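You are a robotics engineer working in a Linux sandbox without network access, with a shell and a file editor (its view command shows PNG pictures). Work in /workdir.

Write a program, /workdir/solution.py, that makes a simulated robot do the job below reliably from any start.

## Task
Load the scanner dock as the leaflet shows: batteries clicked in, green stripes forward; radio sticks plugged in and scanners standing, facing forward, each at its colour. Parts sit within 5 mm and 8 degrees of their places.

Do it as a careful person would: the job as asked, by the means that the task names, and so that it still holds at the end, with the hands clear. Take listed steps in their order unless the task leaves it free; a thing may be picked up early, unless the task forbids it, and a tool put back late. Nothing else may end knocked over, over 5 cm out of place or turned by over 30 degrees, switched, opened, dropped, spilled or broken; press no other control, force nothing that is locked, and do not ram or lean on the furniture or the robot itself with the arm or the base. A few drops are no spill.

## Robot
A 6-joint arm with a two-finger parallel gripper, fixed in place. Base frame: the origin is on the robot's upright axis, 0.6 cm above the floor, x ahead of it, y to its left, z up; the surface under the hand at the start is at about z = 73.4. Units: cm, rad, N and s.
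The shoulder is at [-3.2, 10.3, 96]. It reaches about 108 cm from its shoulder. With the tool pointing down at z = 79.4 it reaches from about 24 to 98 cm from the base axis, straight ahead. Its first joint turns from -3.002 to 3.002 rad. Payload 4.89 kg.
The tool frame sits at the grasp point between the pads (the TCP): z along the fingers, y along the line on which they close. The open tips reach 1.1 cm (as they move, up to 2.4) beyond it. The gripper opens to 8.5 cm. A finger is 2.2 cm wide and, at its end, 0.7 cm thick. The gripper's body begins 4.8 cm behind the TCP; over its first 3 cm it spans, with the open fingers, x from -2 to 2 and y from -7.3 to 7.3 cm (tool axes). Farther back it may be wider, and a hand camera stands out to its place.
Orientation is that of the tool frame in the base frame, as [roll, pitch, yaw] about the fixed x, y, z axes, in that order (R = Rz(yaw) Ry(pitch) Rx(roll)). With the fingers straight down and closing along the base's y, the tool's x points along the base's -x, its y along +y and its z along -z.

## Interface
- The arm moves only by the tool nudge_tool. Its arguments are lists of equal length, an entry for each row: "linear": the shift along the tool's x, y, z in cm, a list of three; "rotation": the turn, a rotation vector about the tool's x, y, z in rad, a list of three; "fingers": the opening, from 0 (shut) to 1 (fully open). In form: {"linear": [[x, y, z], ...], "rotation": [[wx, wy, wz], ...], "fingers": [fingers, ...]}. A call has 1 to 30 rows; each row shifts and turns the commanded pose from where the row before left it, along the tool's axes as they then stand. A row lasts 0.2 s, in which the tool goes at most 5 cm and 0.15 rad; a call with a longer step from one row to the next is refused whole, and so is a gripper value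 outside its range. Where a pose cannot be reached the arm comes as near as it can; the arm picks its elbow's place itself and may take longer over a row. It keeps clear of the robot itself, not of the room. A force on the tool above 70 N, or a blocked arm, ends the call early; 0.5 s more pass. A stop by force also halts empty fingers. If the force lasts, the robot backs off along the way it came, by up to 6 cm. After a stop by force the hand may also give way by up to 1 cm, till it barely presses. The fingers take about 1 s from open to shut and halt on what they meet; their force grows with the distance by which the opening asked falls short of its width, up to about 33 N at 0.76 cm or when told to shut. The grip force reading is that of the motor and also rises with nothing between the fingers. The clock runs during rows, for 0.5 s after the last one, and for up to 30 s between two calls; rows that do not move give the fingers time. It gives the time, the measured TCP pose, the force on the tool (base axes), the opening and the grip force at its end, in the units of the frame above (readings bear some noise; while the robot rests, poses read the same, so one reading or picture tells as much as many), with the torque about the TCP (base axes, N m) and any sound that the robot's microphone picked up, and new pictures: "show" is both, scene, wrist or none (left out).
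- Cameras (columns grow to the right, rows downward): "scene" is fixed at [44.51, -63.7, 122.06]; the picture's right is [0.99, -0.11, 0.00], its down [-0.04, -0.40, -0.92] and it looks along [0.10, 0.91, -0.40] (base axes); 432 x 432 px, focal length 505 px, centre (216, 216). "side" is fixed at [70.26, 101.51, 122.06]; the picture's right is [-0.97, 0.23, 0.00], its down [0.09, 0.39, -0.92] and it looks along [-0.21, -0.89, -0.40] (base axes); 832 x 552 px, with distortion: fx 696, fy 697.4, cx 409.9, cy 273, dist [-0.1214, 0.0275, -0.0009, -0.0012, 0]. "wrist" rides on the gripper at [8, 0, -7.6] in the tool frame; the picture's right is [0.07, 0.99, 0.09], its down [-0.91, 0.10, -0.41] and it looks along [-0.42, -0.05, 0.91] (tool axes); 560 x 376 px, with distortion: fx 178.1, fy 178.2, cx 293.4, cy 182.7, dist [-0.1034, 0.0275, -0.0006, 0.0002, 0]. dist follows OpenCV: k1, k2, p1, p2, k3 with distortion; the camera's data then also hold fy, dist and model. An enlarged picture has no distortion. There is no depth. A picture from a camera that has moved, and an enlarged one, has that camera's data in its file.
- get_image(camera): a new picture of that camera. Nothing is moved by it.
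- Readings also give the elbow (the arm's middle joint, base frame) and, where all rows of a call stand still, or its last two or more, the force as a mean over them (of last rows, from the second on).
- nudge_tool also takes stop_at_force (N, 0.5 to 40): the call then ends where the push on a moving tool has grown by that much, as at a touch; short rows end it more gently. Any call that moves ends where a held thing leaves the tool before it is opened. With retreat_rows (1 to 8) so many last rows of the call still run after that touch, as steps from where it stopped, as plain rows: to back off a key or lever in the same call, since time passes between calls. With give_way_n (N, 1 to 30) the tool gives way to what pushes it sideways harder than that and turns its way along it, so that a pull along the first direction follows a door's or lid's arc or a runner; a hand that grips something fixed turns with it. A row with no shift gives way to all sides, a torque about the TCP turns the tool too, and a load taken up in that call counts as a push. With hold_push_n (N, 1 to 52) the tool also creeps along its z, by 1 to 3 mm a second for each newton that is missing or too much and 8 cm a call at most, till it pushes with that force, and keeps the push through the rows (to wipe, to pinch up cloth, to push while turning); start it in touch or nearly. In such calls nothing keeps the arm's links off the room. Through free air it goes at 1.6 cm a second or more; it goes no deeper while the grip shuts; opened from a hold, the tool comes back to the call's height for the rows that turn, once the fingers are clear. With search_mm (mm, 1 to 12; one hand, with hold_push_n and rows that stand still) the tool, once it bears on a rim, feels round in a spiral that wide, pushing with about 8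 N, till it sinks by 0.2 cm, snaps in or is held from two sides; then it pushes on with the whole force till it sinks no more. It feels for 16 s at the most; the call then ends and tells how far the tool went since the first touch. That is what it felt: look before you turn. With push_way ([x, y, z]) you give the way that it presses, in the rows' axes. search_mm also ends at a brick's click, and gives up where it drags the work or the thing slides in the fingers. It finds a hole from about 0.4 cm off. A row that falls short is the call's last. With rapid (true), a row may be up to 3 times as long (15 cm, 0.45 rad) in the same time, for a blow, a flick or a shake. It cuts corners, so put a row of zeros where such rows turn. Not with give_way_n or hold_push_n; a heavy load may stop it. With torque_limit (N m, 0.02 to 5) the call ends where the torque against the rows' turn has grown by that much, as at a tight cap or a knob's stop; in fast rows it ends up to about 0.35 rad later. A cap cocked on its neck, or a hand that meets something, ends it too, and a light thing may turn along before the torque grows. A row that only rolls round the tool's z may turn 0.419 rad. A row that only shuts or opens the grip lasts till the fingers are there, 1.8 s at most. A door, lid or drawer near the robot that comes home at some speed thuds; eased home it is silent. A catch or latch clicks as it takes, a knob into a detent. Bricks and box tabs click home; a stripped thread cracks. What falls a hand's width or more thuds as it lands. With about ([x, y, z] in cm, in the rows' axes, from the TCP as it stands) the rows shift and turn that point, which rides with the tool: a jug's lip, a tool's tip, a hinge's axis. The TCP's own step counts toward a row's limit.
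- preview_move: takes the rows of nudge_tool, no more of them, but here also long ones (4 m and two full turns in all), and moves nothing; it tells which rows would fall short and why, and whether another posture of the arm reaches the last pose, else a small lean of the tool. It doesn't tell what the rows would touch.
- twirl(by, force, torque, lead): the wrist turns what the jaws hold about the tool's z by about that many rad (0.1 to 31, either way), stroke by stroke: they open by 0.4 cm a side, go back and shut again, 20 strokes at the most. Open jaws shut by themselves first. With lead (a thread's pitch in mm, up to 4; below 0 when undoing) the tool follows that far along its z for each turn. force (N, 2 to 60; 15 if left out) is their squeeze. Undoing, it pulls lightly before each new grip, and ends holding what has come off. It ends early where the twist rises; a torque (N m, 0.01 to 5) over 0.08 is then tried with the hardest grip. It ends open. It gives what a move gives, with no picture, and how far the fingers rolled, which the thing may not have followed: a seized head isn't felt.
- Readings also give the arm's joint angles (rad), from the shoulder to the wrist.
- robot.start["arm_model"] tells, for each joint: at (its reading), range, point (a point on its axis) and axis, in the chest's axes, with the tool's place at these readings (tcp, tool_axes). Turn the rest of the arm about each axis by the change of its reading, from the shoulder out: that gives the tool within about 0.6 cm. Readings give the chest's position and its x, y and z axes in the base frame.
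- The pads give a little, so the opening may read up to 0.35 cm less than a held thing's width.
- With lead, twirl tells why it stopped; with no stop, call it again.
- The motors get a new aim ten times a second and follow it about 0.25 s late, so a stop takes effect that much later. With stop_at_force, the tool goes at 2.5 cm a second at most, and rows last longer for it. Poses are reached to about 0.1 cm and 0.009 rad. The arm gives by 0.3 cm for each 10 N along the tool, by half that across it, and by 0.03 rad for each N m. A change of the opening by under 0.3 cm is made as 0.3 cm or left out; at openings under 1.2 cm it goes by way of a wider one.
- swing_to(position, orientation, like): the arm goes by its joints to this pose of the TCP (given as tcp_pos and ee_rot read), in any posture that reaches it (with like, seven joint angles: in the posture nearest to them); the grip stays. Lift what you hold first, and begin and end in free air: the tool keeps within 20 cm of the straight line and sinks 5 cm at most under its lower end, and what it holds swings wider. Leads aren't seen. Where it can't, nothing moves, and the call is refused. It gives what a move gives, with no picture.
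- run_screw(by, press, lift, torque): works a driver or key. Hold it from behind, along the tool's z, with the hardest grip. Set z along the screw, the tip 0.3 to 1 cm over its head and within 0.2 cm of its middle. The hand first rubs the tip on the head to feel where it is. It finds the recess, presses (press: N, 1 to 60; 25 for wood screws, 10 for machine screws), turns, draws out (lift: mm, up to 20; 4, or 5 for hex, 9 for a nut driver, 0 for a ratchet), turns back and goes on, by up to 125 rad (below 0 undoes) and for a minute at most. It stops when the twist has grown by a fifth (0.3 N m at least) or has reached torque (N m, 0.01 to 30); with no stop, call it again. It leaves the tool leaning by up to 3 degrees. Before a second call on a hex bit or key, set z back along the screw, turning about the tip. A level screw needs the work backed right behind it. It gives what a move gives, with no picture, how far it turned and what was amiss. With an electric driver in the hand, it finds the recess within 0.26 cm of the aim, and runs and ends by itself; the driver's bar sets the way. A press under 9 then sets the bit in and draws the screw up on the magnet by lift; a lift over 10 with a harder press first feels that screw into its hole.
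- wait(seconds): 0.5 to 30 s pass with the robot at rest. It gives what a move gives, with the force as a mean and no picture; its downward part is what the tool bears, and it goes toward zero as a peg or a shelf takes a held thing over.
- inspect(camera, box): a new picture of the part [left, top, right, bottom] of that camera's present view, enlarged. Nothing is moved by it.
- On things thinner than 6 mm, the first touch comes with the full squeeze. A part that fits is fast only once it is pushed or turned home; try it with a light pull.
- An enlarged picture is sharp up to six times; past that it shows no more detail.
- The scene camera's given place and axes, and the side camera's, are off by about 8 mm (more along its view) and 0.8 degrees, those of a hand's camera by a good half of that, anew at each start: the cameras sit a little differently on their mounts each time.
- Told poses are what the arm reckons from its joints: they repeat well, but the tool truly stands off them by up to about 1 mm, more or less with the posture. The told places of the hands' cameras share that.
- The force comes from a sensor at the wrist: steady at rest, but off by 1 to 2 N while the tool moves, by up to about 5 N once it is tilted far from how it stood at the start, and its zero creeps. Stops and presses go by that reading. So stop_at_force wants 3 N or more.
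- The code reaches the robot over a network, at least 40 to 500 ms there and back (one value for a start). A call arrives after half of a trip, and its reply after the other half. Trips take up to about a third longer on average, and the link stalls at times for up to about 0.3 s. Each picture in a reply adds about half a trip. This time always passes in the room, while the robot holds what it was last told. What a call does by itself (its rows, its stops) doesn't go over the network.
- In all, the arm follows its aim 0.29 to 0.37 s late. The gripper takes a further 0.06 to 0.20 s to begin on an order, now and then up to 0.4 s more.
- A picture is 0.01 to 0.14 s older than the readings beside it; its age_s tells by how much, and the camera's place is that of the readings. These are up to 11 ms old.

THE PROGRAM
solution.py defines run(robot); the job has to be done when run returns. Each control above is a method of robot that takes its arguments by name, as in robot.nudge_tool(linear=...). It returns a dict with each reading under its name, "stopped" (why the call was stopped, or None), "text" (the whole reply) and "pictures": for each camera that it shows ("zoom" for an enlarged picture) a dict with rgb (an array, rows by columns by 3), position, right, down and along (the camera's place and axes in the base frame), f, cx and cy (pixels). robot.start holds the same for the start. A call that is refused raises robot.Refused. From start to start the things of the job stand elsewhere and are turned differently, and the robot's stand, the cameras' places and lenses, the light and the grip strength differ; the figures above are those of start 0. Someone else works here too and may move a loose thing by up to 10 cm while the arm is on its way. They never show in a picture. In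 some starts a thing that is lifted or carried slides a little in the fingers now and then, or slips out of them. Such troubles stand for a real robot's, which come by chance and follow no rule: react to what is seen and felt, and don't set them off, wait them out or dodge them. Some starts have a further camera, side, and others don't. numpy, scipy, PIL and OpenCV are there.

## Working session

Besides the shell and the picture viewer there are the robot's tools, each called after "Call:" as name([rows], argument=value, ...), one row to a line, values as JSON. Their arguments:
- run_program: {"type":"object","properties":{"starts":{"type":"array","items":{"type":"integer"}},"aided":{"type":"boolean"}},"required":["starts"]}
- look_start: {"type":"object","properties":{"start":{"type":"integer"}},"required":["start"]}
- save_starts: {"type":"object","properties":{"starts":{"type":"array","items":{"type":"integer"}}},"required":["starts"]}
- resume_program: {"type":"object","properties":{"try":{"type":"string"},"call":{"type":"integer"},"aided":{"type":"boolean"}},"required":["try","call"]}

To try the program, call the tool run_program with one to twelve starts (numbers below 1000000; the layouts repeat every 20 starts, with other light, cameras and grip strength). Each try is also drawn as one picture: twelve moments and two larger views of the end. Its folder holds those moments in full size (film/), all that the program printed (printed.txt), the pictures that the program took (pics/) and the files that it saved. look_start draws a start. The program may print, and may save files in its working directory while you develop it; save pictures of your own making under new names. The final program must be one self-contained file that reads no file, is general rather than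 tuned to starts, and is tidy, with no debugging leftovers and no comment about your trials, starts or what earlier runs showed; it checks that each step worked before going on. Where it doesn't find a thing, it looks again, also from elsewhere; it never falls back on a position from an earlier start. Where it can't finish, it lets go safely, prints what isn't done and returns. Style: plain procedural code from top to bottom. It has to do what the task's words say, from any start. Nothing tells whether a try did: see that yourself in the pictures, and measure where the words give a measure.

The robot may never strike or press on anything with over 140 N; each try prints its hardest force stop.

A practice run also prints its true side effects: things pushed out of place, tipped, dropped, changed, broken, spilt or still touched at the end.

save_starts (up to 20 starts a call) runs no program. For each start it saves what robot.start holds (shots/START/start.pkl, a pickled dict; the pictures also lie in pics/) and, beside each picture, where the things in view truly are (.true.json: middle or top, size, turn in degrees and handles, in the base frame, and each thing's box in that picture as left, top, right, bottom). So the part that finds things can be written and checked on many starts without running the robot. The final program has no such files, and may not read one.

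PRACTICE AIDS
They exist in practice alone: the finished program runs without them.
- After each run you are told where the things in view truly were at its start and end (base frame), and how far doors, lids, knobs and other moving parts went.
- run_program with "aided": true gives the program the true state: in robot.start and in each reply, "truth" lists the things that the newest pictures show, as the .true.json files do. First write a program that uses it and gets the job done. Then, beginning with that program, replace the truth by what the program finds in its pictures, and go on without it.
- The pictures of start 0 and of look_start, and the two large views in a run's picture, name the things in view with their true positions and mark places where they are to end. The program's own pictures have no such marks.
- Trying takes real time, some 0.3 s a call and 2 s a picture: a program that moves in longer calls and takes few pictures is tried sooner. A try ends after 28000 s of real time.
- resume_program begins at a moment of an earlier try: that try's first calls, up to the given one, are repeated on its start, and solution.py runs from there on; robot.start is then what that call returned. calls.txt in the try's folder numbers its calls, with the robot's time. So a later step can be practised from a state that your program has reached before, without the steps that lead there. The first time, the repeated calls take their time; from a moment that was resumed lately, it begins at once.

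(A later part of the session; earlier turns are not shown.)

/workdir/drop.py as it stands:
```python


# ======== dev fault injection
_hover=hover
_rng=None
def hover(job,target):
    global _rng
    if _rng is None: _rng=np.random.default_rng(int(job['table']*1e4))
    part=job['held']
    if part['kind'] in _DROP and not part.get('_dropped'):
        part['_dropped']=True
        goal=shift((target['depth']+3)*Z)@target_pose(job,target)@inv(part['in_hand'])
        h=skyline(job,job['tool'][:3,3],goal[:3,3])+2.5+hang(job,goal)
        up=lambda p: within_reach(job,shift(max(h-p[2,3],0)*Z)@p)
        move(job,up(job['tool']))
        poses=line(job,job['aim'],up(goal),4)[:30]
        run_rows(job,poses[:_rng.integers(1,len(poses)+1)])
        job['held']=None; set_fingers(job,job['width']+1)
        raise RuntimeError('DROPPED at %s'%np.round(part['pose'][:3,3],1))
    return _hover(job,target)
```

```bash
cd /workdir && wc -l core.py dev.py drop.py && cat runs/016_start23/out.txt | cut -c1-220 | head -300
```

```text
 1135 core.py
   70 dev.py
   20 drop.py
 1225 total
   3.0 find dock False [None] pic0 sup[] 
   7.9 find dock False [None] pic1 sup[] 
  14.1 find dock False [0.19] pic2 sup[] 
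  21.3 find dock True [0.79, 0.85] pic4 sup[0.92, 0.97] [68.73 12.98 78.13] yaw -78.1 tilt 0.0 ERR [-0.57  0.08  0.13] yaw -0.1 truetilt 0
  39.4 calib True pic9 sup[0.96, 0.96] [0.   0.09 0.49] [-0.0049 -0.0029 -0.0071] [69.28 12.93 77.99] yaw -77.7 tilt 0.0 ERR [-0.02  0.03 -0.01] yaw 0.3 truetilt 0
  44.8 find tray False [0.27, 0.18] pic10 sup[] 
  44.8 find holder False [0.32, 0.37] pic10 sup[0.31] 
  56.0 find tray True [0.31, 0.81, 0.28, 0.84] pic12 sup[0.95, 0.95] [ 69.2  -17.8   75.99] yaw -82.5 tilt 0.0 ERR [-0.    0.   -0.01] yaw 0.5 truetilt 0
  56.0 find holder False [0.16, 0.17] pic12 sup[] 
  69.1 find holder True [0.38, 0.75, 0.35, 0.7] pic14 sup[0.9, 0.8] [74.92 43.05 76.39] yaw -96.8 tilt 0.0 ERR [ 0.02 -0.05 -0.01] yaw 0.2 truetilt 0
  80.3 examine battery 1 True True pic16 sup[0.89, 0.92] [ 71.48 -12.05  78.62] yaw 100.8 tilt 0.1 ERR [-0.02  0.05  0.02] yaw -0.2 truetilt 0 seat 20.65 3.117
  80.3    plan pitch 0 width 2.0 open 4.4 dock [-5.4  3.2  3.2] [[25.7, 1.0, 0.0, 0.0], [23.8, -1.7, 0.0, 0.0]]
  89.8    picked pic17 sup[0.92] 1.99 [ 0.06 -0.    6.04] [-0.3  0. ]
 100.9 PRINT battery 1: DROPPED at [71.3 18.9 84.4]
 106.4 examine battery 1 True True pic19 sup[0.29, '..', 0.95] [71.49 19.67 82.91] yaw -77.4 tilt 16.7 ERR [-0.01  0.07  0.01] yaw 0.6 truetilt 17 seat 1.90 0.292
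 106.4    plan pitch 0 width 2.0 open 4.4 dock [5.4 3.2 3.2] [[18.2, 1.6, 0.3, 0.0], [23.7, 1.3, 0.0, 0.0]]
 123.3    picked pic20 sup[0.86] 1.99 [-0.06 -0.    6.03] [0.2 0. ]
 126.7    grip pic21 sup[0.83, 0.83, 0.8, 0.8, 0.72] [-0.11  0.02  6.06] [ 0.4 -0.2] [69.73  7.52 86.77] yaw -77.4 tilt 0.3 ERR [0.03 0.02 0.07] yaw 0.6 truetilt 1
 126.7    hover pic22 sup[0.95] [69.26 12.92 78.  ] yaw -77.7 tilt 0.0 ERR [-0.04  0.02 -0.  ] yaw 0.3 truetilt 0
 132.6       rows {'stop_at_force': 5} [73.53, 8.37, 85.59] [0.1, -0.3, 0.8] 1.99 ['TOUCH'] [-0.03  0.01] h=1.63
 134.1       rows {'hold_push_n': 9} [73.53, 8.37, 85.26] [-0.7, -0.2, 3.2] 1.99 [] [-0.03  0.01] h=1.30
 135.6       rows {'hold_push_n': 18} [73.53, 8.39, 84.76] [-3.3, 0.3, 14.4] 1.99 [] [-0.01  0.02] h=0.80
 137.0       rows {'hold_push_n': 27} [73.54, 8.41, 84.0] [-6.1, 1.3, 23.5] 1.99 ['heard: snap'] [-0.02  0.02] h=0.04
 137.0    inserted True h=0.04
 145.7 examine battery 1 True True pic24 sup[0.88, 0.93] [73.58  8.32 81.22] yaw -78.1 tilt 0.3 ERR [-0.02  0.02  0.02] yaw -0.1 truetilt 0 seat 0.06 0.008
 152.9 examine battery 2 True True pic26 sup[0.88, 0.91] [ 72.15 -17.39  78.66] yaw -82.5 tilt 0.1 ERR [-0.05  0.01  0.06] yaw -0.5 truetilt 0 seat 31.10 0.083
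 152.9    plan pitch 0 width 2.0 open 4.4 dock [0.  3.2 3.2] [[23.8, 1.0, 0.0, 0.0], [24.0, 1.4, 0.0, 0.0]]
 162.3    picked pic27 sup[0.92] 1.99 [ 0.02 -0.    6.06] [-0.1  0. ]
 169.4 PRINT battery 2: DROPPED at [72.3  5.9 87.1]
 175.6 examine battery 2 True False pic29 sup[0.51, '..', 0.67] [72.87  7.65 77.32] yaw -81.8 tilt 14.7 ERR [-0.73 -0.65 -3.88] yaw -3.8 truetilt 0 seat 7.19 0.266
 175.6 PRINT found no way to grip the battery 2
 175.6 PRINT battery 2 NOT DONE
 184.3 examine battery 3 True True pic31 sup[0.92, 0.88] [ 72.91 -22.73  78.61] yaw 97.9 tilt 0.5 ERR [0.01 0.07 0.01] yaw -0.1 truetilt 0 seat 36.43 3.066
 184.3    plan pitch 0 width 2.0 open 4.4 dock [-5.4  3.2  3.2] [[21.7, 0.9, 0.0, 0.0], [23.8, -1.7, 0.0, 0.0]]
 193.8    picked pic32 sup[0.79] 1.99 [0.02 0.   6.03] [ 0.2 -0. ]
 204.6 PRINT battery 3: DROPPED at [71.6 13.9 86.9]
 210.7 examine battery 3 False True pic34 sup[0.33, '..', 0.55] [71.6  13.87 77.99] yaw -100.0 tilt 0.1 ERR [ 5.6   2.07 -0.91] yaw 56.0 truetilt 90 seat 3.31 0.388
 217.8 fallen 2 0.86 pic36 sup[0.97, '..', 0.97] [80.72 21.59 75.79] yaw -1.6 tilt 90.0 ERR [-0.08 -0.01  0.09] yaw 0.4 truetilt 90 cpu 35
 238.2 examine battery 3 True False pic38 sup[0.86] [80.79 21.58 75.71] yaw -1.9 tilt 89.9 ERR [-0.01 -0.02  0.01] yaw 0.1 truetilt 90 seat 11.58 1.957
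 238.2    plan pitch -60 width 3.6 open 4.8 tray [-5.4  3.   0.6] [[18.3, 1.5, 0.5, 1.9], [43.0, -0.4, 0.6, 0.0]]
 256.0    picked pic39 sup[0.92] 3.59 [ 4.07 -0.    4.44] [-49.5   0. ]
 266.1    grip pic40 sup[0.92, 0.92, 0.92, 0.9, 0.92] [ 4.04 -0.03  4.42] [-49.6  -0. ] [ 71.51 -12.04  83.61] yaw 97.4 tilt 0.2 ERR [ 0.01 -0.04  0.01] yaw 0.4 truetilt 0
 266.1    hover pic41 sup[0.88] [ 69.25 -17.82  75.99] yaw -82.4 tilt 0.0 ERR [ 0.05 -0.02 -0.01] yaw -0.4 truetilt 0
 272.4       rows {'stop_at_force': 5} [69.72, -12.33, 81.07] [1.3, 0.3, 5.9] 3.59 ['TOUCH'] [-0.01 -0.04] h=0.07
 272.4    inserted False h=0.07
 284.7 examine battery 3 True True pic43 sup[0.9, 0.87] [ 71.53 -12.08  78.63] yaw 98.0 tilt 1.0 ERR [0.03 0.02 0.03] yaw 0.0 truetilt 0 seat 25.82 3.067
 284.7    plan pitch 0 width 2.0 open 4.4 dock [-5.4  3.2  3.2] [[26.0, 1.0, 0.0, 0.0], [23.8, -1.7, 0.0, 0.0]]
 294.2    picked pic44 sup[0.83] 1.99 [ 0.03 -0.    6.07] [-0.2  0. ]
 301.9    grip pic45 sup[0.83, 0.83, 0.92, 0.92, 0.92] [-0.02 -0.02  6.1 ] [0.2 0. ] [67.42 18.02 86.81] yaw -77.6 tilt 0.4 ERR [0.02 0.02 0.01] yaw -0.6 truetilt 1
 301.9    hover pic46 sup[0.91] [69.27 12.95 77.97] yaw -77.7 tilt 0.0 ERR [-0.03  0.05 -0.03] yaw 0.3 truetilt 0
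 307.3       rows {'stop_at_force': 5} [71.25, 18.91, 85.75] [-0.2, -0.3, -0.3] 1.99 ['TOUCH'] [ 0.03 -0.02] h=1.78
 308.8       rows {'hold_push_n': 9} [71.23, 18.89, 85.05] [1.2, 2.2, 2.1] 1.99 [] [ 0.02 -0.01] h=1.08
 310.2       rows {'hold_push_n': 18} [71.23, 18.91, 84.16] [-0.6, 1.9, 6.4] 1.99 [] [ 0.   -0.02] h=0.19
 311.7       rows {'hold_push_n': 27} [71.26, 18.91, 83.99] [-4.7, 2.5, 25.3] 1.99 ['heard: snap'] [ 0.02 -0.04] h=0.02
 311.7    inserted True h=0.02
 321.7 examine battery 3 True True pic48 sup[0.88, 0.93] [71.24 18.88 81.24] yaw -77.5 tilt 1.0 ERR [-0.06 -0.02  0.04] yaw 0.5 truetilt 0 seat 0.11 0.018
 332.0 examine blue stick True True pic50 sup[0.96] [ 65.73 -14.71  77.78] yaw -82.3 tilt 0.4 ERR [-0.07 -0.01 -0.02] yaw 179.7 truetilt 0 seat 21.61 1.489
 332.0    plan pitch 0 width 1.1 open 3.5 dock [ 5.5 -3.6  2.3] [[30.8, 1.0, 0.0, 0.0], [30.9, -0.3, 0.0, 0.0]]
 341.1    picked pic51 sup[0.89] 1.13 [0.04 0.   4.83] [ 0.1 -0. ]
 345.2       rows {} [66.24, -6.48, 91.94] [0.0, -0.2, 0.2] 2.15 ['heard: thud'] 
 348.2 PRINT blue stick: DROPPED at [66.2 -6.4 87.1]
 353.3 examine blue stick False True pic53 sup[0.12, '..', 0.19] [66.2  -6.43 77.14] yaw -46.2 tilt 0.2 ERR [-4.3  -1.73  1.44] yaw -42.2 truetilt 90 seat 13.45 1.021
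 359.7 fallen 2 0.82 pic55 sup[0.0, '..', 0.81] [70.48 -4.67 75.65] yaw 121.7 tilt 89.1 ERR [-0.02  0.03 -0.05] yaw 125.7 truetilt 90 cpu 44
 369.7 examine blue stick True True pic57 sup[0.78] [70.53 -4.7  75.75] yaw 63.4 tilt 90.2 ERR [ 0.03 -0.    0.05] yaw 67.4 truetilt 90 seat 12.61 1.597
 369.7 PRINT found no way to grip the blue stick
 369.7 PRINT blue stick NOT DONE
 376.7 examine yellow stick True True pic59 sup[0.96] [ 66.67 -21.63  77.8 ] yaw -82.6 tilt 0.2 ERR [-0.03  0.07 -0.  ] yaw 179.4 truetilt 0 seat 39.27 1.485
 376.7    plan pitch 0 width 1.1 open 3.5 dock [-5.5 -3.6  2.3] [[28.0, 0.9, 0.0, 0.0], [31.0, -0.1, 0.0, 0.0]]
 386.5    picked pic60 sup[0.89] 1.09 [ 0.03 -0.    4.9 ] [-0.  0.]
 394.6 PRINT yellow stick: DROPPED at [65.   8.5 87.1]
 402.3 examine yellow stick False True pic62 sup[0.24, '..', 0.2] [65.04  8.49 77.14] yaw -9.5 tilt 0.2 ERR [ 5.84 -2.41  1.84] yaw -157.5 truetilt 90 seat 9.36 0.381
 410.1 fallen 2 0.81 pic64 sup[0.89, '..', 0.91] [59.19 10.93 75.32] yaw 148.6 tilt 91.0 ERR [-0.01  0.03  0.02] yaw 0.6 truetilt 90 cpu 52
 421.9 examine yellow stick True True pic66 sup[0.88] [59.19 10.97 75.28] yaw 148.4 tilt 90.4 ERR [-0.01  0.07 -0.02] yaw 0.4 truetilt 90 seat 11.07 1.721
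 421.9    plan pitch -90 width 2.0 open 3.2 tray [-1.2 -1.2  3.2] [[38.0, -1.0, 0.0, 0.0], [25.0, 0.2, 0.0, 0.0]]
 434.9    picked pic67 sup[0.93] 1.99 [3.52 0.   2.25] [-57.3   0. ]
 440.4    grip pic68 sup[0.81, 0.81, 0.73, 0.7, 0.69] [ 3.54 -0.01  2.28] [-57.3   0. ] [ 69.86 -18.3   80.79] yaw 52.8 tilt 90.1 ERR [ 0.06  0.   -0.01] yaw -0.2 truetilt 90
 440.4    hover pic68 sup[] [ 69.25 -17.82  75.99] yaw -82.4 tilt 0.0 ERR [ 0.05 -0.02 -0.01] yaw -0.4 truetilt 0
 444.8       rows {'stop_at_force': 5} [70.75, -18.93, 80.15] [0.0, -0.2, 0.6] 1.99 ['TOUCH'] [-0.02  0.01] h=0.01
 444.8    inserted False h=0.01
 451.0 examine yellow stick True True pic70 sup[0.85] [ 69.89 -18.28  77.92] yaw 53.0 tilt 91.0 ERR [-0.01  0.02  0.02] yaw -0.0 truetilt 90 seat 36.25 1.708
 451.0    plan pitch -45 width 2.0 open 4.4 tray [-3.5 -3.   0.6] [[3.4, 0.1, 0.1, 9.3], [47.6, -0.7, 0.5, 0.0]]
 464.1    picked pic71 sup[0.88] 1.99 [2.5 0.  5.4] [-40.4  -0. ]
 471.1    grip pic72 sup[0.86, 0.86, 0.86, 0.8, 0.86] [ 2.41 -0.04  5.52] [-40.4   0.4] [ 66.01 -14.78  82.78] yaw 97.6 tilt 0.7 ERR [ 0.11  0.02 -0.02] yaw -0.4 truetilt 1
 471.1    hover pic73 sup[0.93] [ 69.28 -17.79  75.96] yaw -82.4 tilt 0.0 ERR [ 0.08  0.01 -0.04] yaw -0.4 truetilt 0
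 477.6       rows {'stop_at_force': 5} [63.69, -14.97, 80.92] [0.3, -0.1, 3.9] 1.99 ['TOUCH'] [-0.03  0.03] h=0.06
 477.6    inserted False h=0.06
 488.6 examine yellow stick True True pic75 sup[0.96] [ 65.83 -14.69  77.8 ] yaw 97.3 tilt 0.3 ERR [0.03 0.01 0.  ] yaw -0.7 truetilt 0 seat 32.31 1.483
 488.6    plan pitch 0 width 1.1 open 3.5 dock [-5.5 -3.6  2.3] [[30.9, 1.0, 0.0, 0.0], [31.0, -0.1, 0.0, 0.0]]
 497.8    picked pic76 sup[0.89] 1.09 [ 0.04 -0.    4.84] [0. 0.]
 503.4    grip pic77 sup[0.53, 0.53, 0.57, 0.58, 0.43] [ 0.03 -0.02  4.83] [ 0.2 -0.3] [64.55 17.54 83.32] yaw -167.7 tilt 0.4 ERR [-0.05 -0.06  0.02] yaw 0.3 truetilt 0
 503.4    hover pic78 sup[0.93] [69.28 12.95 78.02] yaw -77.7 tilt 0.0 ERR [-0.02  0.05  0.02] yaw 0.3 truetilt 0
 508.3       rows {'stop_at_force': 5} [64.64, 17.63, 82.54] [-0.2, -0.9, 0.2] 1.09 ['TOUCH'] [-0.04 -0.02] h=0.69
 509.8       rows {'hold_push_n': 9} [64.65, 17.6, 82.45] [-0.4, -1.6, 7.6] 1.09 [] [-0.02 -0.04] h=0.60
 511.3       rows {'hold_push_n': 18} [64.64, 17.59, 81.9] [0.4, -1.9, 10.6] 1.09 ['heard: snap'] [-0.   -0.05] h=0.05
 511.3    inserted True h=0.05
 523.4 examine yellow stick True True pic80 sup[0.92] [64.61 17.56 79.44] yaw -167.8 tilt 0.3 ERR [ 0.01 -0.04 -0.06] yaw 0.2 truetilt 0 seat 0.04 0.006
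 528.3 examine yellow scanner True True pic82 sup[0.8] [72.34 38.58 83.23] yaw -97.1 tilt 0.5 ERR [ 0.04 -0.02 -0.07] yaw -0.1 truetilt 0 seat 14.25 0.339
 528.3    plan pitch 0 width 5.4 open 7.8 dock [-12.4   2.2   3.2] [[13.6, 0.5, 0.0, 0.0], [23.1, -0.0, 0.0, 0.0]]
 538.2    picked pic83 sup[0.88] 5.38 [-1.54  0.   14.21] [ 0.1 -0. ]
 542.1       rows {} [71.44, 35.16, 107.85] [-0.6, -0.3, -0.1] 6.44 ['heard: thud'] 
 545.0 PRINT yellow scanner: DROPPED at [73.  35.  93.7]
 548.2 examine yellow scanner False True pic85 sup[0.17, '..', 0.25] [70.89 35.15 82.64] yaw -92.0 tilt 0.3 ERR [24.69 -1.45  0.04] yaw -3.0 truetilt 179 seat 10.91 0.249
 554.6 fallen 2 0.53 pic87 sup[0.5, '..', 0.78] [63.77 24.14 79.15] yaw 105.6 tilt 95.6 ERR [ 17.57 -12.46  -3.45] yaw -165.4 truetilt 179 cpu 95
 589.2 examine yellow scanner False True pic89 sup[0.24, '..', 0.34] [63.77 24.14 79.15] yaw 105.6 tilt 95.6 ERR [ 17.57 -12.46  -3.45] yaw -165.4 truetilt 179 seat 13.55 3.081
 589.2 fallen 7 0.55 pic89 sup[0.35, '..', 0.48] None cpu 226
 623.0 fallen 2 0.73 pic91 sup[0.57, '..', 0.61] [74.05 26.9  80.31] yaw -79.0 tilt 100.7 ERR [27.85 -9.7  -2.29] yaw 10.0 truetilt 179 cpu 271
 657.0 examine yellow scanner False True pic93 sup[0.15, '..', 0.44] [74.05 26.9  80.31] yaw -79.0 tilt 100.7 ERR [27.85 -9.7  -2.29] yaw 10.0 truetilt 179 seat 14.15 1.761
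 657.0 fallen 7 0.82 pic93 sup[0.97, '..', 0.97] [46.2  36.62 82.59] yaw -88.8 tilt 179.1 ERR [ 0.    0.02 -0.01] yaw 0.2 truetilt 179 cpu 434
 690.5 examine yellow scanner True True pic95 sup[0.76] [46.18 36.6  82.73] yaw -88.6 tilt 179.4 ERR [-0.02  0.    0.13] yaw 0.4 truetilt 179 seat 29.96 3.132
 690.5    plan pitch -60 width 5.4 open 7.8 dock [-22.  -20.7   2.6] [[16.5, 0.2, 0.3, 0.0], [42.9, 0.1, 0.1, 0.0]]
 709.9 PRINT yellow scanner: the fingers did not close on it properly
 717.2 examine yellow scanner True True pic98 sup[0.7, '..', 0.72] [45.78 36.59 82.72] yaw -88.9 tilt 179.4 ERR [-0.02 -0.01  0.12] yaw 0.1 truetilt 179 seat 30.28 3.132
 717.2    plan pitch -60 width 5.4 open 7.8 dock [-22.1 -21.1   2.6] [[16.9, 0.2, 0.3, 0.0], [43.3, 0.2, 0.1, 0.0]]
 740.1 PRINT yellow scanner: the fingers did not close on it properly
 747.3 examine yellow scanner True True pic101 sup[0.76, '..', 0.72] [44.91 36.61 82.71] yaw -88.6 tilt 179.4 ERR [0.01 0.01 0.11] yaw 0.4 truetilt 179 seat 31.02 3.132
 747.3    plan pitch -60 width 5.4 open 7.8 dock [-22.3 -21.9   2.6] [[17.6, 0.2, 0.3, 0.0], [44.0, 0.2, 0.1, 0.0]]
 769.4 PRINT yellow scanner: the fingers did not close on it properly
 776.5 examine yellow scanner True True pic104 sup[0.78, 0.76] [44.58 36.57 82.72] yaw -88.6 tilt 179.5 ERR [-0.02 -0.03  0.12] yaw 0.4 truetilt 179 seat 31.27 3.132
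 776.5    plan pitch -60 width 5.4 open 7.8 dock [-22.3 -22.2   2.6] [[17.9, 0.2, 0.3, 0.0], [44.3, 0.2, 0.1, 0.0]]
 796.2 PRINT yellow scanner: the fingers did not close on it properly
 803.5 examine yellow scanner True True pic107 sup[0.73, 0.88] [44.   36.58 82.75] yaw -89.9 tilt 179.3 ERR [-0.   -0.02  0.15] yaw 0.1 truetilt 179 seat 31.82 3.130
 803.5    plan pitch -60 width 5.4 open 7.8 dock [-22.5 -22.8   2.6] [[18.7, 0.2, 0.3, 0.0], [44.7, 0.2, 0.1, 0.0]]
 823.2 PRINT yellow scanner: the fingers did not close on it properly
 830.3 examine yellow scanner True True pic110 sup[0.58, '..', 0.71] [43.52 36.58 82.72] yaw -90.1 tilt 179.4 ERR [ 0.02 -0.02  0.12] yaw -0.1 truetilt 179 seat 32.20 3.132
 830.3    plan pitch -60 width 5.4 open 7.8 dock [-22.6 -23.3   2.6] [[19.1, 0.2, 0.3, 0.0], [45.1, 0.2, 0.1, 0.0]]
 853.5 PRINT yellow scanner: the fingers did not close on it properly
 860.9 examine yellow scanner True True pic113 sup[0.81, '..', 0.69] [42.72 36.59 82.71] yaw -90.5 tilt 179.4 ERR [ 0.02 -0.01  0.11] yaw -0.5 truetilt 179 seat 32.89 3.132
 860.9 PRINT yellow scanner NOT DONE
 868.9 examine blue scanner True True pic115 sup[0.75] [73.5  48.12 83.22] yaw -97.1 tilt 0.4 ERR [ 0.    0.02 -0.08] yaw -0.1 truetilt 0 seat 46.67 0.339
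 868.9    plan pitch 0 width 5.4 open 7.8 dock [12.4  2.2  3.2] [[7.6, 0.6, 0.0, 0.0], [22.9, -0.4, 0.0, 0.0]]
 879.4    picked pic116 sup[0.86] 5.38 [-1.38 -0.   14.24] [-0.3  0. ]
 887.2 PRINT blue scanner: DROPPED at [74.5 16.9 87.2]
 890.1 examine blue scanner False True pic118 sup[0.11, '..', 0.32] [72.47 16.65 82.64] yaw -84.3 tilt 0.3 ERR [-11.03  11.15   3.94] yaw 83.7 truetilt 86 seat 15.94 0.115
 897.3 fallen 2 0.67 pic120 sup[0.7, '..', 0.7] [73.8  -3.65 78.31] yaw -176.9 tilt 86.9 ERR [-9.7  -9.15 -0.39] yaw -8.9 truetilt 86 cpu 530
 933.3 examine blue scanner False True pic122 sup[0.33, '..', 0.41] [73.8  -3.65 78.31] yaw -176.9 tilt 86.9 ERR [-9.7  -9.15 -0.39] yaw -8.9 truetilt 86 seat 13.14 2.067
 933.3 fallen 7 0.7 pic122 sup[0.55, '..', 0.87] [83.46  5.54 78.66] yaw -169.1 tilt 86.6 ERR [-0.04  0.04 -0.04] yaw -1.1 truetilt 86 cpu 696
 967.9 examine blue scanner True True pic124 sup[0.4, '..', 0.92] [83.46  5.52 78.72] yaw -169.4 tilt 86.7 ERR [-0.04  0.02  0.02] yaw -1.4 truetilt 86 seat 16.44 1.590
 967.9    plan pitch -45 width 3.4 open 5.8 dock [12.4  2.2  3.2] [[6.3, 1.4, 0.6, 9.0], [27.7, 1.4, 0.7, 0.0]]
 985.1    picked pic125 sup[0.77] 3.35 [ 4.4  -0.56  5.67] [-40.5   6. ]
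 992.8    grip pic126 sup[0.86, 0.86, 0.86, 0.86, 0.86] [ 4.22 -0.57  5.44] [-40.7   6.1] [72.05  0.94 92.5 ] yaw -77.9 tilt 0.2 ERR [-0.05  0.04  0.1 ] yaw 0.1 truetilt 0
 992.8    hover pic127 sup[0.93] [69.22 12.91 78.  ] yaw -77.7 tilt 0.0 ERR [-0.08  0.01 -0.  ] yaw 0.3 truetilt 0
1000.5       rows {'stop_at_force': 5} [73.74, 2.14, 84.89] [-2.2, -0.4, 1.0] 3.35 ['TOUCH'] [0.01 0.08] h=0.15
1000.5    inserted False h=0.15
1011.6 examine blue scanner True True pic129 sup[0.83] [72.13  0.89 85.83] yaw -77.6 tilt 0.8 ERR [ 0.03 -0.01 -0.07] yaw 0.4 truetilt 0 seat 0.27 0.014
1011.6 cpu 699.5248141750001
```

```bash
cd /workdir && sed -n 1,420p core.py
```

```text
"""Load the scanner dock: three batteries, then two radio sticks, then two scanners.

Things are found by fitting their outlines to pictures from the wrist camera. Poses are 4 x 4
matrices, lengths are in cm. A thing's frame lies in the middle of its foot, and its front is -y.
"""
from itertools import islice, product

import cv2
import numpy as np
from numpy.linalg import inv, norm
from scipy.spatial.transform import Rotation

X, Y, Z = np.eye(3)
DARK, YELLOW, BLUE, GREEN, LIGHT, ANY = range(6)
COLOUR_NAMES = {YELLOW: "yellow", BLUE: "blue"}
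ROUGH_TABLE_HEIGHT = 74.0
FULL_OPENING = 8.5
FIXTURE_SIZES = {"dock": (32, 13.2, 3.2), "tray": (18, 12, 2.6), "holder": (18, 12, 3.4)}
POCKET_FLOOR = 0.6
POCKETS = {"battery": ("tray", [(-5.4, 3), (0, 3), (5.4, 3)]),
           "stick": ("tray", [(-3.5, -3), (3.5, -3)]),
           "scanner": ("holder", [(-4.8, 0), (4.8, 0)])}
GRIP_POINTS = {"battery": (0, 0, 4.7), "stick": (0, 0, 3.5), "scanner": (0, -1.5, 13.2)}
# For each way to hold a part: its cost, the point between the pads, the axis on which they close, the width.
HOLDS = {"battery": [(0, (0, 0, 4.7), Y, 2.0), (4, (0, 0, 4.7), X, 3.6), (8, (0, 0, 3.3), Z, 6.6)],
         "stick": [(0, (0, 0, 3.5), Y, 1.1), (4, (0, 0, 3.5), X, 2.0), (8, (0, 0, 2.45), Z, 4.9)],
         "scanner": [(0, (0, -1.5, 13.2), X, 5.4), (8, (0, -0.1, 6.3), (0, 0.9945, 0.1045), 3.35)]}
SEARCH_PATTERN = [(0, 0), (1, 0), (-1, 0), (0, 0), (2, 0), (-2, 0), (0, 0), (0, 2), (0, -2), (0, 0), (3, 0), (-3, 0)]


# ---------------------------------------------------------------- poses

def shift(offset):
    pose = np.eye(4)
    pose[:3, 3] = offset
    return pose


def turn(rotation_vector):
    pose = np.eye(4)
    pose[:3, :3] = Rotation.from_rotvec(rotation_vector).as_matrix()
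    return pose


def turn_about(point, rotation_vector):
    return shift(point) @ turn(rotation_vector) @ shift(-np.asarray(point))


def apply(pose, points):
    return np.asarray(points) @ pose[:3, :3].T + pose[:3, 3]


def rotation_of(pose):
    return Rotation.from_matrix(pose[:3, :3]).as_rotvec()


def heading(vector):
    return np.arctan2(vector[1], vector[0])


def unit(vectors):
    return vectors / (norm(vectors, axis=-1, keepdims=True) + 1e-12)


def swing_between(start, end):
    """The shortest rotation that takes one unit vector to another."""
    return unit(np.cross(start, end)) * np.arccos(np.clip(np.dot(start, end), -1, 1))


def grid(xs, ys, zs):
    return np.stack(np.meshgrid(xs, ys, zs), axis=-1).reshape(-1, 3)


def area_round(centre, radius, step):
    ticks = np.arange(-radius, radius + step / 2, step)
    return centre + grid(ticks, ticks, [0])


def hand_down(yaw, pitch=0.0):
    """The tool pointing down with its camera towards yaw; a negative pitch lowers the camera."""
    return turn(yaw * Z) @ turn(np.pi * X) @ turn(pitch * Y)


# ---------------------------------------------------------------- models of the things

def stations(half_length):
    count = int(np.clip(3 + 5 * half_length, 3, 12))
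    return half_length * np.linspace(-0.85, 0.85, count)


def solid(centre, size, colour, radius=0.0):
    """A box with rounded edges. An edge sample holds point, direction, two normals, radius, colour."""
    centre, half, axes = np.array(centre, float), np.array(size) / 2, np.eye(3)
    core, edges = half - radius, []
    for axis, sign_a, sign_b in product(range(3), (-1, 1), (-1, 1)):
        a, b = sign_a * axes[axis - 2], sign_b * axes[axis - 1]
        for along in stations(core[axis]):
            edges.append([*(centre + (a + b) * core + along * axes[axis]), *axes[axis], *a, *b, radius, colour])
    return {"centre": centre, "half": half, "radius": radius, "colour": colour, "edges": np.array(edges)}


def mark(centre, size, colour, normal):
    """Edge samples of a flat rectangle on a face."""
    half, axes, edges = np.array(size) / 2, np.eye(3), []
    first, second = np.flatnonzero(half)
    for (axis, other), sign in product([(first, second), (second, first)], (-1, 1)):
        outward = sign * axes[other]
        for along in stations(half[axis]):
            edges.append([*(centre + outward * half + along * axes[axis]), *axes[axis], *normal, *outward, 0, colour])
    return np.array(edges)


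def shapes_of(kind, colour):
    """The solids and marks of a kind of thing; the first solid is its main body."""
    if kind == "battery":
        return [solid((0, 0, 3.3), (3.6, 2, 6.6), DARK, 0.23)], [mark((0, -1.01, 5.26), (3, 0, 1.75), GREEN, -Y)]
    if kind == "stick":
        return ([solid((0, 0, 2.9), (2, 1.1, 4), colour, 0.25), solid((0, 0, 0.45), (1.2, 0.45, 0.9), ANY, 0.1)],
                [mark((0, 0.565 * side, 4.03), (1.6, 0, 0.74), ANY, side * Y) for side in (-1, 1)])
    if kind == "scanner":
        return ([solid((0, -1.93, 13.5), (5.4, 9, 4.6), colour, 1.5), solid((0, -6, 13.5), (5.6, 1.4, 4.8), DARK, 0.6),
                 solid((0, 0, 1.8), (4, 4.8, 3.6), DARK, 0.6),
                 dict(solid((0, -0.5, 7.4), (3.4, 4.4, 7.6), DARK), edges=np.zeros((0, 14)))],
                [mark((0, -6.72, 13.5), (4, 0, 2.4), ANY, -Y), mark((0, 0.82, 15.86), (1.6, 0.7, 0), ANY, Z)])
    size = FIXTURE_SIZES[kind]
    if kind != "dock":
        return [solid((0, 0, size[2] / 2), size, DARK)], []
    solids, marks = [dict(solid((0, 0, size[2] / 2), size, LIGHT, 0.6), edges=np.zeros((0, 14)))], []
    for side, tint in ((-1, YELLOW), (1, BLUE)):
        solids.append(solid((12.4 * side, 2.2, 4.9), (5.35, 6.15, 3.4), tint))
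        marks.append(mark((5.5 * side, -3.6, 3.23), (4, 3.2, 0), tint, Z))
        marks.append(mark((5.5 * side, -3.6, 3.23), (2.6, 2, 0), LIGHT, Z))
    for x in (-5.4, 0, 5.4):
        solids.append(solid((x, 3.2, 4.5), (4.6, 3.02, 2.6), DARK))
        marks.append(mark((x, 1.67, 4.39), (2.4, 0, 0.87), GREEN, -Y))
    return solids, marks


def new_thing(name, kind, colour=DARK, pose=np.eye(4), stands_in=None):
    solids, marks = shapes_of(kind, colour)
    boxes = np.array([[s["centre"] - s["half"], s["centre"] + s["half"]] for s in solids])
    insets = np.array([[[inset], [-inset]] for inset in (0.02 + 0.45 * s["radius"] for s in solids)])
    return {"name": name, "kind": kind, "colour": colour, "pose": pose, "stands_in": stands_in,
            "solids": solids, "marks": marks, "boxes": boxes, "opaque": boxes + insets}


def hand_boxes(opening):
    """Opposite corners, in the tool frame, of boxes around fingers, links, body, camera and wrist."""
    tip, inner = finger_reach(opening), opening / 2
    finger = [[(-1.1, inner, tip - 3.8), (1.1, inner + 0.75, tip)],
              [(-0.8, inner + 0.7, tip - 4.0), (0.8, inner + 1.5, tip - 0.5)],
              [(-2, inner, tip - 5.5), (2, inner + 2.6, tip - 3.5)],
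              [(-2, inner, -9), (2, min(inner + 4.2, 7.3), tip - 5.5)]]
    body = [[(-2, -4, -7.8), (2, 4, -4.8)], [(-6.2, -3.9, -19), (3.9, 3.9, -7.6)],
            [(6.3, -2, -11.5), (11, 2, -7.7)], [(-6, -6, -30), (6, 6, -19)]]
    return np.concatenate([finger, np.multiply(finger, (1, -1, 1)), body])


def finger_reach(opening):
    return np.interp(opening, (0, 2, 5.4, 7, FULL_OPENING), (2.4, 2.35, 2.0, 1.6, 1.1))


def box_points(boxes, count=2):
    """A grid of points through each of the boxes."""
    shares = grid(*[np.linspace(0, 1, count)] * 3)
    return (boxes[:, :1] + shares * (boxes[:, 1:] - boxes[:, :1])).reshape(-1, 3)


def middle(thing):
    return apply(thing["pose"], thing["solids"][0]["centre"])


def resting(part, attitude, spot):
    """The pose in which a part with that attitude rests on the spot."""
    corners = apply(attitude, box_points(part["boxes"]))
    return shift(spot - np.append(corners[:, :2].mean(axis=0), corners[:, 2].min())) @ attitude


def lying(face, slope=0.0):
    """The attitude of a part on one of its four sides, its top end raised by the slope."""
    return turn((np.pi / 2 - slope) * X) @ turn(face * np.pi / 2 * Z)


def contents(job, fixture):
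    return [thing for thing in job["things"].values() if thing["stands_in"] == fixture["name"]]


def others(job, part):
    return [thing for thing in job["things"].values() if not part or thing["name"] != part["name"]]


def inside(things, points, margin):
    """Which of the points lie within the margin of one of the things."""
    found = np.zeros(len(points), bool)
    for thing in things:
        local, (low, high) = apply(inv(thing["pose"]), points)[:, None], thing["boxes"].swapaxes(0, 1)
        found |= ((local > low - margin) & (local < high + margin)).all(axis=2).any(axis=1)
    return found


def set_pose(job, thing, pose):
    """Note a thing's new pose; what stands in it goes along."""
    change = pose @ inv(thing["pose"])
    for moved in [thing, *contents(job, thing)]:
        moved["pose"] = change @ moved["pose"]


# ---------------------------------------------------------------- moving the arm

def tool_pose(reading):
    pose = shift(reading["tcp_pos"])
    pose[:3, :3] = Rotation.from_euler("xyz", reading["ee_rot"]).as_matrix()
    return pose


def arm_dimensions(start):
    model = start["arm_model"]
    point, axis = np.array(model["point"]), np.array(model["axis"])
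    return {"base": point[0] + start["chest position"],
            "offset": (point[5] - point[0]) @ axis[1],
            "span": sum(norm(np.cross(point[b] - point[a], axis[1])) for a, b in ((1, 3), (3, 4))),
            "wrist": abs((point[6] - point[5]) @ axis[5]),
            "hand": (model["tcp"] - point[5]) @ axis[6]}


def posture(job, pose):
    """For a tool pose: how far the arm could still stretch, the last joint's angle, the sideways lean."""
    arm, rot = job["arm"], pose[:3, :3]
    wrist = pose[:3, 3] - arm["hand"] * rot[:, 2] - arm["base"]
    swing = heading(wrist) - np.arcsin(min(arm["offset"] / norm(wrist[:2]), 1))
    across = turn(swing * Z)[:3, 1]
    link = unit(np.cross(rot[:, 2], across))
    spare = arm["span"] - norm(np.cross(wrist - arm["wrist"] * link, across))
    return spare, np.arctan2(link @ rot[:, 1], -link @ rot[:, 0]), abs(rot[:, 2] @ across)


def reachable(job, pose):
    spare, roll, lean = posture(job, pose)
    return spare > 1.0 and abs(roll) < 2.88 and lean < 0.9


def within_reach(job, pose):
    """The pose, drawn towards the robot as far as the arm's length demands."""
    inward = -unit((pose[:3, 3] - job["arm"]["base"]) * (1, 1, 0))
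    for _ in range(60):
        if posture(job, pose)[0] > 1.0:
            break
        pose = shift(0.5 * inward) @ pose
    return pose


def run_rows(job, poses, **options):
    """Take the tool through the poses, one row each, and keep track of what it holds.

    Rows count from the pose last commanded, the aim, about which the measured pose scatters a little.
    """
    steps = [inv(a) @ b for a, b in zip([job["aim"], *poses], poses)]
    reply = job["robot"].nudge_tool(linear=[step[:3, 3].round(6).tolist() for step in steps],
                                    rotation=[rotation_of(step).round(6).tolist() for step in steps],
                                    fingers=[job["opening"] / FULL_OPENING] * len(steps), **options)
    job["tool"], job["width"] = tool_pose(reply), reply["width"]
    miss = (poses[-1] - job["tool"])[:3, 3]
    job["aim"] = job["tool"] if reply["stopped"] or norm(miss) > 0.15 else shift(0.6 * miss) @ job["tool"]
    part = job["held"]
    if part:
        part["pose"] = job["tool"] @ part["in_hand"]
        part["clicked"] |= any(sound in str(reply.get("heard")) for sound in ("snap", "click"))
        if reply["width"] < part["gripped_width"] - 0.4 or "left the tool" in (reply["stopped"] or ""):
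            job["held"] = None
            raise RuntimeError("it slipped out of the fingers")
    return reply


def line(job, start, goal, pace):
    """Poses along a straight line, turning the way round that the last joint allows."""
    yaw, goal_yaw = heading(start[:3, 1]), heading(goal[:3, 1])
    lean = turn(-yaw * Z) @ turn(rotation_of(start))
    tipping = rotation_of(inv(lean) @ turn(-goal_yaw * Z) @ goal)
    spin = goal_yaw - yaw
    spin -= 2 * np.pi * np.round((spin + posture(job, goal)[1] - posture(job, start)[1]) / (2 * np.pi))
    way = goal[:3, 3] - start[:3, 3]
    count = int(max(norm(way) / pace, (abs(spin) + norm(tipping)) / 0.13)) + 1
    return [shift(start[:3, 3] + share * way) @ turn((yaw + share * spin) * Z) @ lean @ turn(share * tipping)
            for share in np.arange(1, count + 1) / count]


def move(job, goal, pace=4.0):
    """Go straight to the goal through free air."""
    for _ in range(6):
        poses = line(job, job["aim"], goal, pace)
        reply = run_rows(job, poses[:30])
        if reply["stopped"]:
            raise RuntimeError("the arm was " + reply["stopped"])
        if len(poses) <= 30 and norm(job["tool"][:3, 3] - goal[:3, 3]) < 0.5:
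            return
    raise RuntimeError("the arm did not reach its goal")


def feel_towards(job, goal, force, pace=0.5):
    """Go slowly to the goal; tell whether something was touched on the way."""
    pace = max(pace, norm((goal - job["tool"])[:3, 3]) / 29)
    return bool(run_rows(job, line(job, job["aim"], goal, pace), stop_at_force=force)["stopped"])


def set_fingers(job, opening):
    job["opening"] = opening
    run_rows(job, [job["aim"]] * 2)


def hang(job, pose):
    """How far the hand and its load reach below the TCP."""
    points = box_points(hand_boxes(job["width"]))
    if job["held"]:
        points = np.vstack([points, apply(job["held"]["in_hand"], box_points(job["held"]["boxes"]))])
    return max(2.4, -(points @ pose[2, :3]).min())


def skyline(job, start, end):
    """The height of the tallest thing near the way between two points."""
    way, top = np.linspace(start[:2], end[:2], 20), job["table"]
    for thing in others(job, job["held"]):
        points = apply(thing["pose"], box_points(thing["boxes"], 3))
        near = norm(points[:, None, :2] - way, axis=2).min(axis=1) < 13
        top = points[near, 2].max(initial=top)
    return top


def overhang(job, pose):
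    """How far the hand reaches into the space behind the row of things, where the leaflet leans."""
    if not job["leaflet"]:
        return 0.0
    foot, normal = job["leaflet"]
    return max(0.0, ((apply(pose, box_points(hand_boxes(4.0)[4:])) - foot) @ normal).max())


def collides(job, pose, openings, margin, part=None):
    """Whether the hand at this pose would come within the margin of the table or of any thing but the part."""
    points = apply(pose, np.vstack([box_points(hand_boxes(opening), 5) for opening in openings]))
    return points[:, 2].min() < job["table"] + margin or inside(others(job, part), points, margin).any()


def travel(job, goal):
    """Rise above all that is in the way, cross over with the hand upright, and come down to the goal."""
    start = job["tool"]
    upright = [shift(pose[:3, 3]) @ hand_down(heading(pose[:3, 1]) + np.pi / 2) for pose in (start, goal)]
    stops = [start, goal] if norm(rotation_of(inv(start) @ goal)) < 0.3 else [start, *upright, goal]
    height = skyline(job, start[:3, 3], goal[:3, 3]) + 2.5 + max(hang(job, pose) for pose in stops)
    for pose in stops:
        stop = within_reach(job, shift(max(height - pose[2, 3], 0) * Z) @ pose)
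        change = inv(job["tool"]) @ stop
        if norm(change[:3, 3]) > 0.5 or norm(rotation_of(change)) > 0.05:
            move(job, stop)
    if norm(job["tool"][:3, 3] - goal[:3, 3]) > 0.2:
        move(job, goal)


# ---------------------------------------------------------------- pictures

def camera_pose(picture):
    pose = shift(picture["position"])
    axes = np.column_stack([picture["right"], picture["down"], picture["along"]])
    pose[:3, :3] = Rotation.from_matrix(axes).as_matrix()
    return pose


def white_of(rgb):
    """The colour of the pale table, against which all other colours are judged."""
    pixels = rgb.reshape(-1, 3).astype(np.float32)
    level = pixels.min(axis=1)
    low, high = np.percentile(level, (70, 92))
    return np.median(pixels[(level >= low) & (level <= high)], axis=0)


def ramp(values, zero, one):
    return np.clip((values - zero) / (one - zero), 0, 1)


def colour_maps(image):
    """How well each pixel fits each of the colours, from 0 to 1."""
    red, green, blue = np.moveaxis(image, 2, 0)
    level = image.max(axis=2) + 0.05
    maps = np.ones((ANY + 1, *level.shape), np.float32)
    maps[YELLOW] = ramp((np.minimum(red, 1.2 * green) - blue) / level, 0.2, 0.35)
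    maps[BLUE] = ramp((blue - np.maximum(red, green)) / level, 0.14, 0.25)
    maps[GREEN] = ramp((green - np.maximum(red, blue)) / level, 0.08, 0.18)
    maps[DARK] = ramp(level, 0.8, 0.6) * ramp(np.ptp(image, axis=2) / level, 0.36, 0.22)
    maps[LIGHT] = 1 - maps[:LIGHT].max(axis=0)
    return maps


def develop(job, picture):
    """Turn an enlarged wrist picture into a view that things can be fitted to."""
    image = cv2.GaussianBlur(picture["rgb"].astype(np.float32), (0, 0), 0.8) / job["white"]
    return {"image": image, "colours": colour_maps(cv2.GaussianBlur(image, (0, 0), 0.8)),
            "grain": np.median(norm(image[:, 2:] - image[:, :-2], axis=2)),
            "camera": camera_pose(picture), "f": picture["f"],
            "centre": np.array([picture["cx"], picture["cy"]]) - 0.5,
            "tool": job["tool"], "width": job["width"]}


def look(job, point, radius):
    """A view of what lies within about that radius of the point."""
    lens = job["lens"]
    seen = apply(inv(job["tool"] @ job["mount"]), point)
    ray = seen[:2] / seen[2]
    k1, k2 = lens.get("dist", (0, 0))[:2]
    pixel = ray * (1 + k1 * (ray @ ray) + k2 * (ray @ ray) ** 2) * lens["f"] + (lens["cx"], lens["cy"])
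    size = np.array(lens["rgb"].shape[1::-1])
    half = size * np.clip(radius / seen[2] * lens["f"] / size[1], 0.09, 0.45)
    pixel = np.clip(pixel, half, size - half)
    box = np.concatenate([pixel - half, pixel + half]).round().astype(int).tolist()
    return develop(job, job["robot"].inspect(camera="wrist", box=box)["pictures"]["zoom"])


def vantage(job, point, yaws, height, pitches=(0, -0.3, -0.6)):
    """A free tool pose at least that far above the point, from which the camera sees it past the fingers."""
    yaws = [*yaws, heading(job["arm"]["base"] - point)]
    for rise, pitch, yaw in product((height, height + 6, max(height, 24)), pitches, yaws):
        pose = shift(point) @ hand_down(yaw, pitch) @ shift((0.25 * rise - 6, 0, -rise))
        if reachable(job, pose) and overhang(job, pose) < 2 and not collides(job, pose, [job["opening"]], 2):
```

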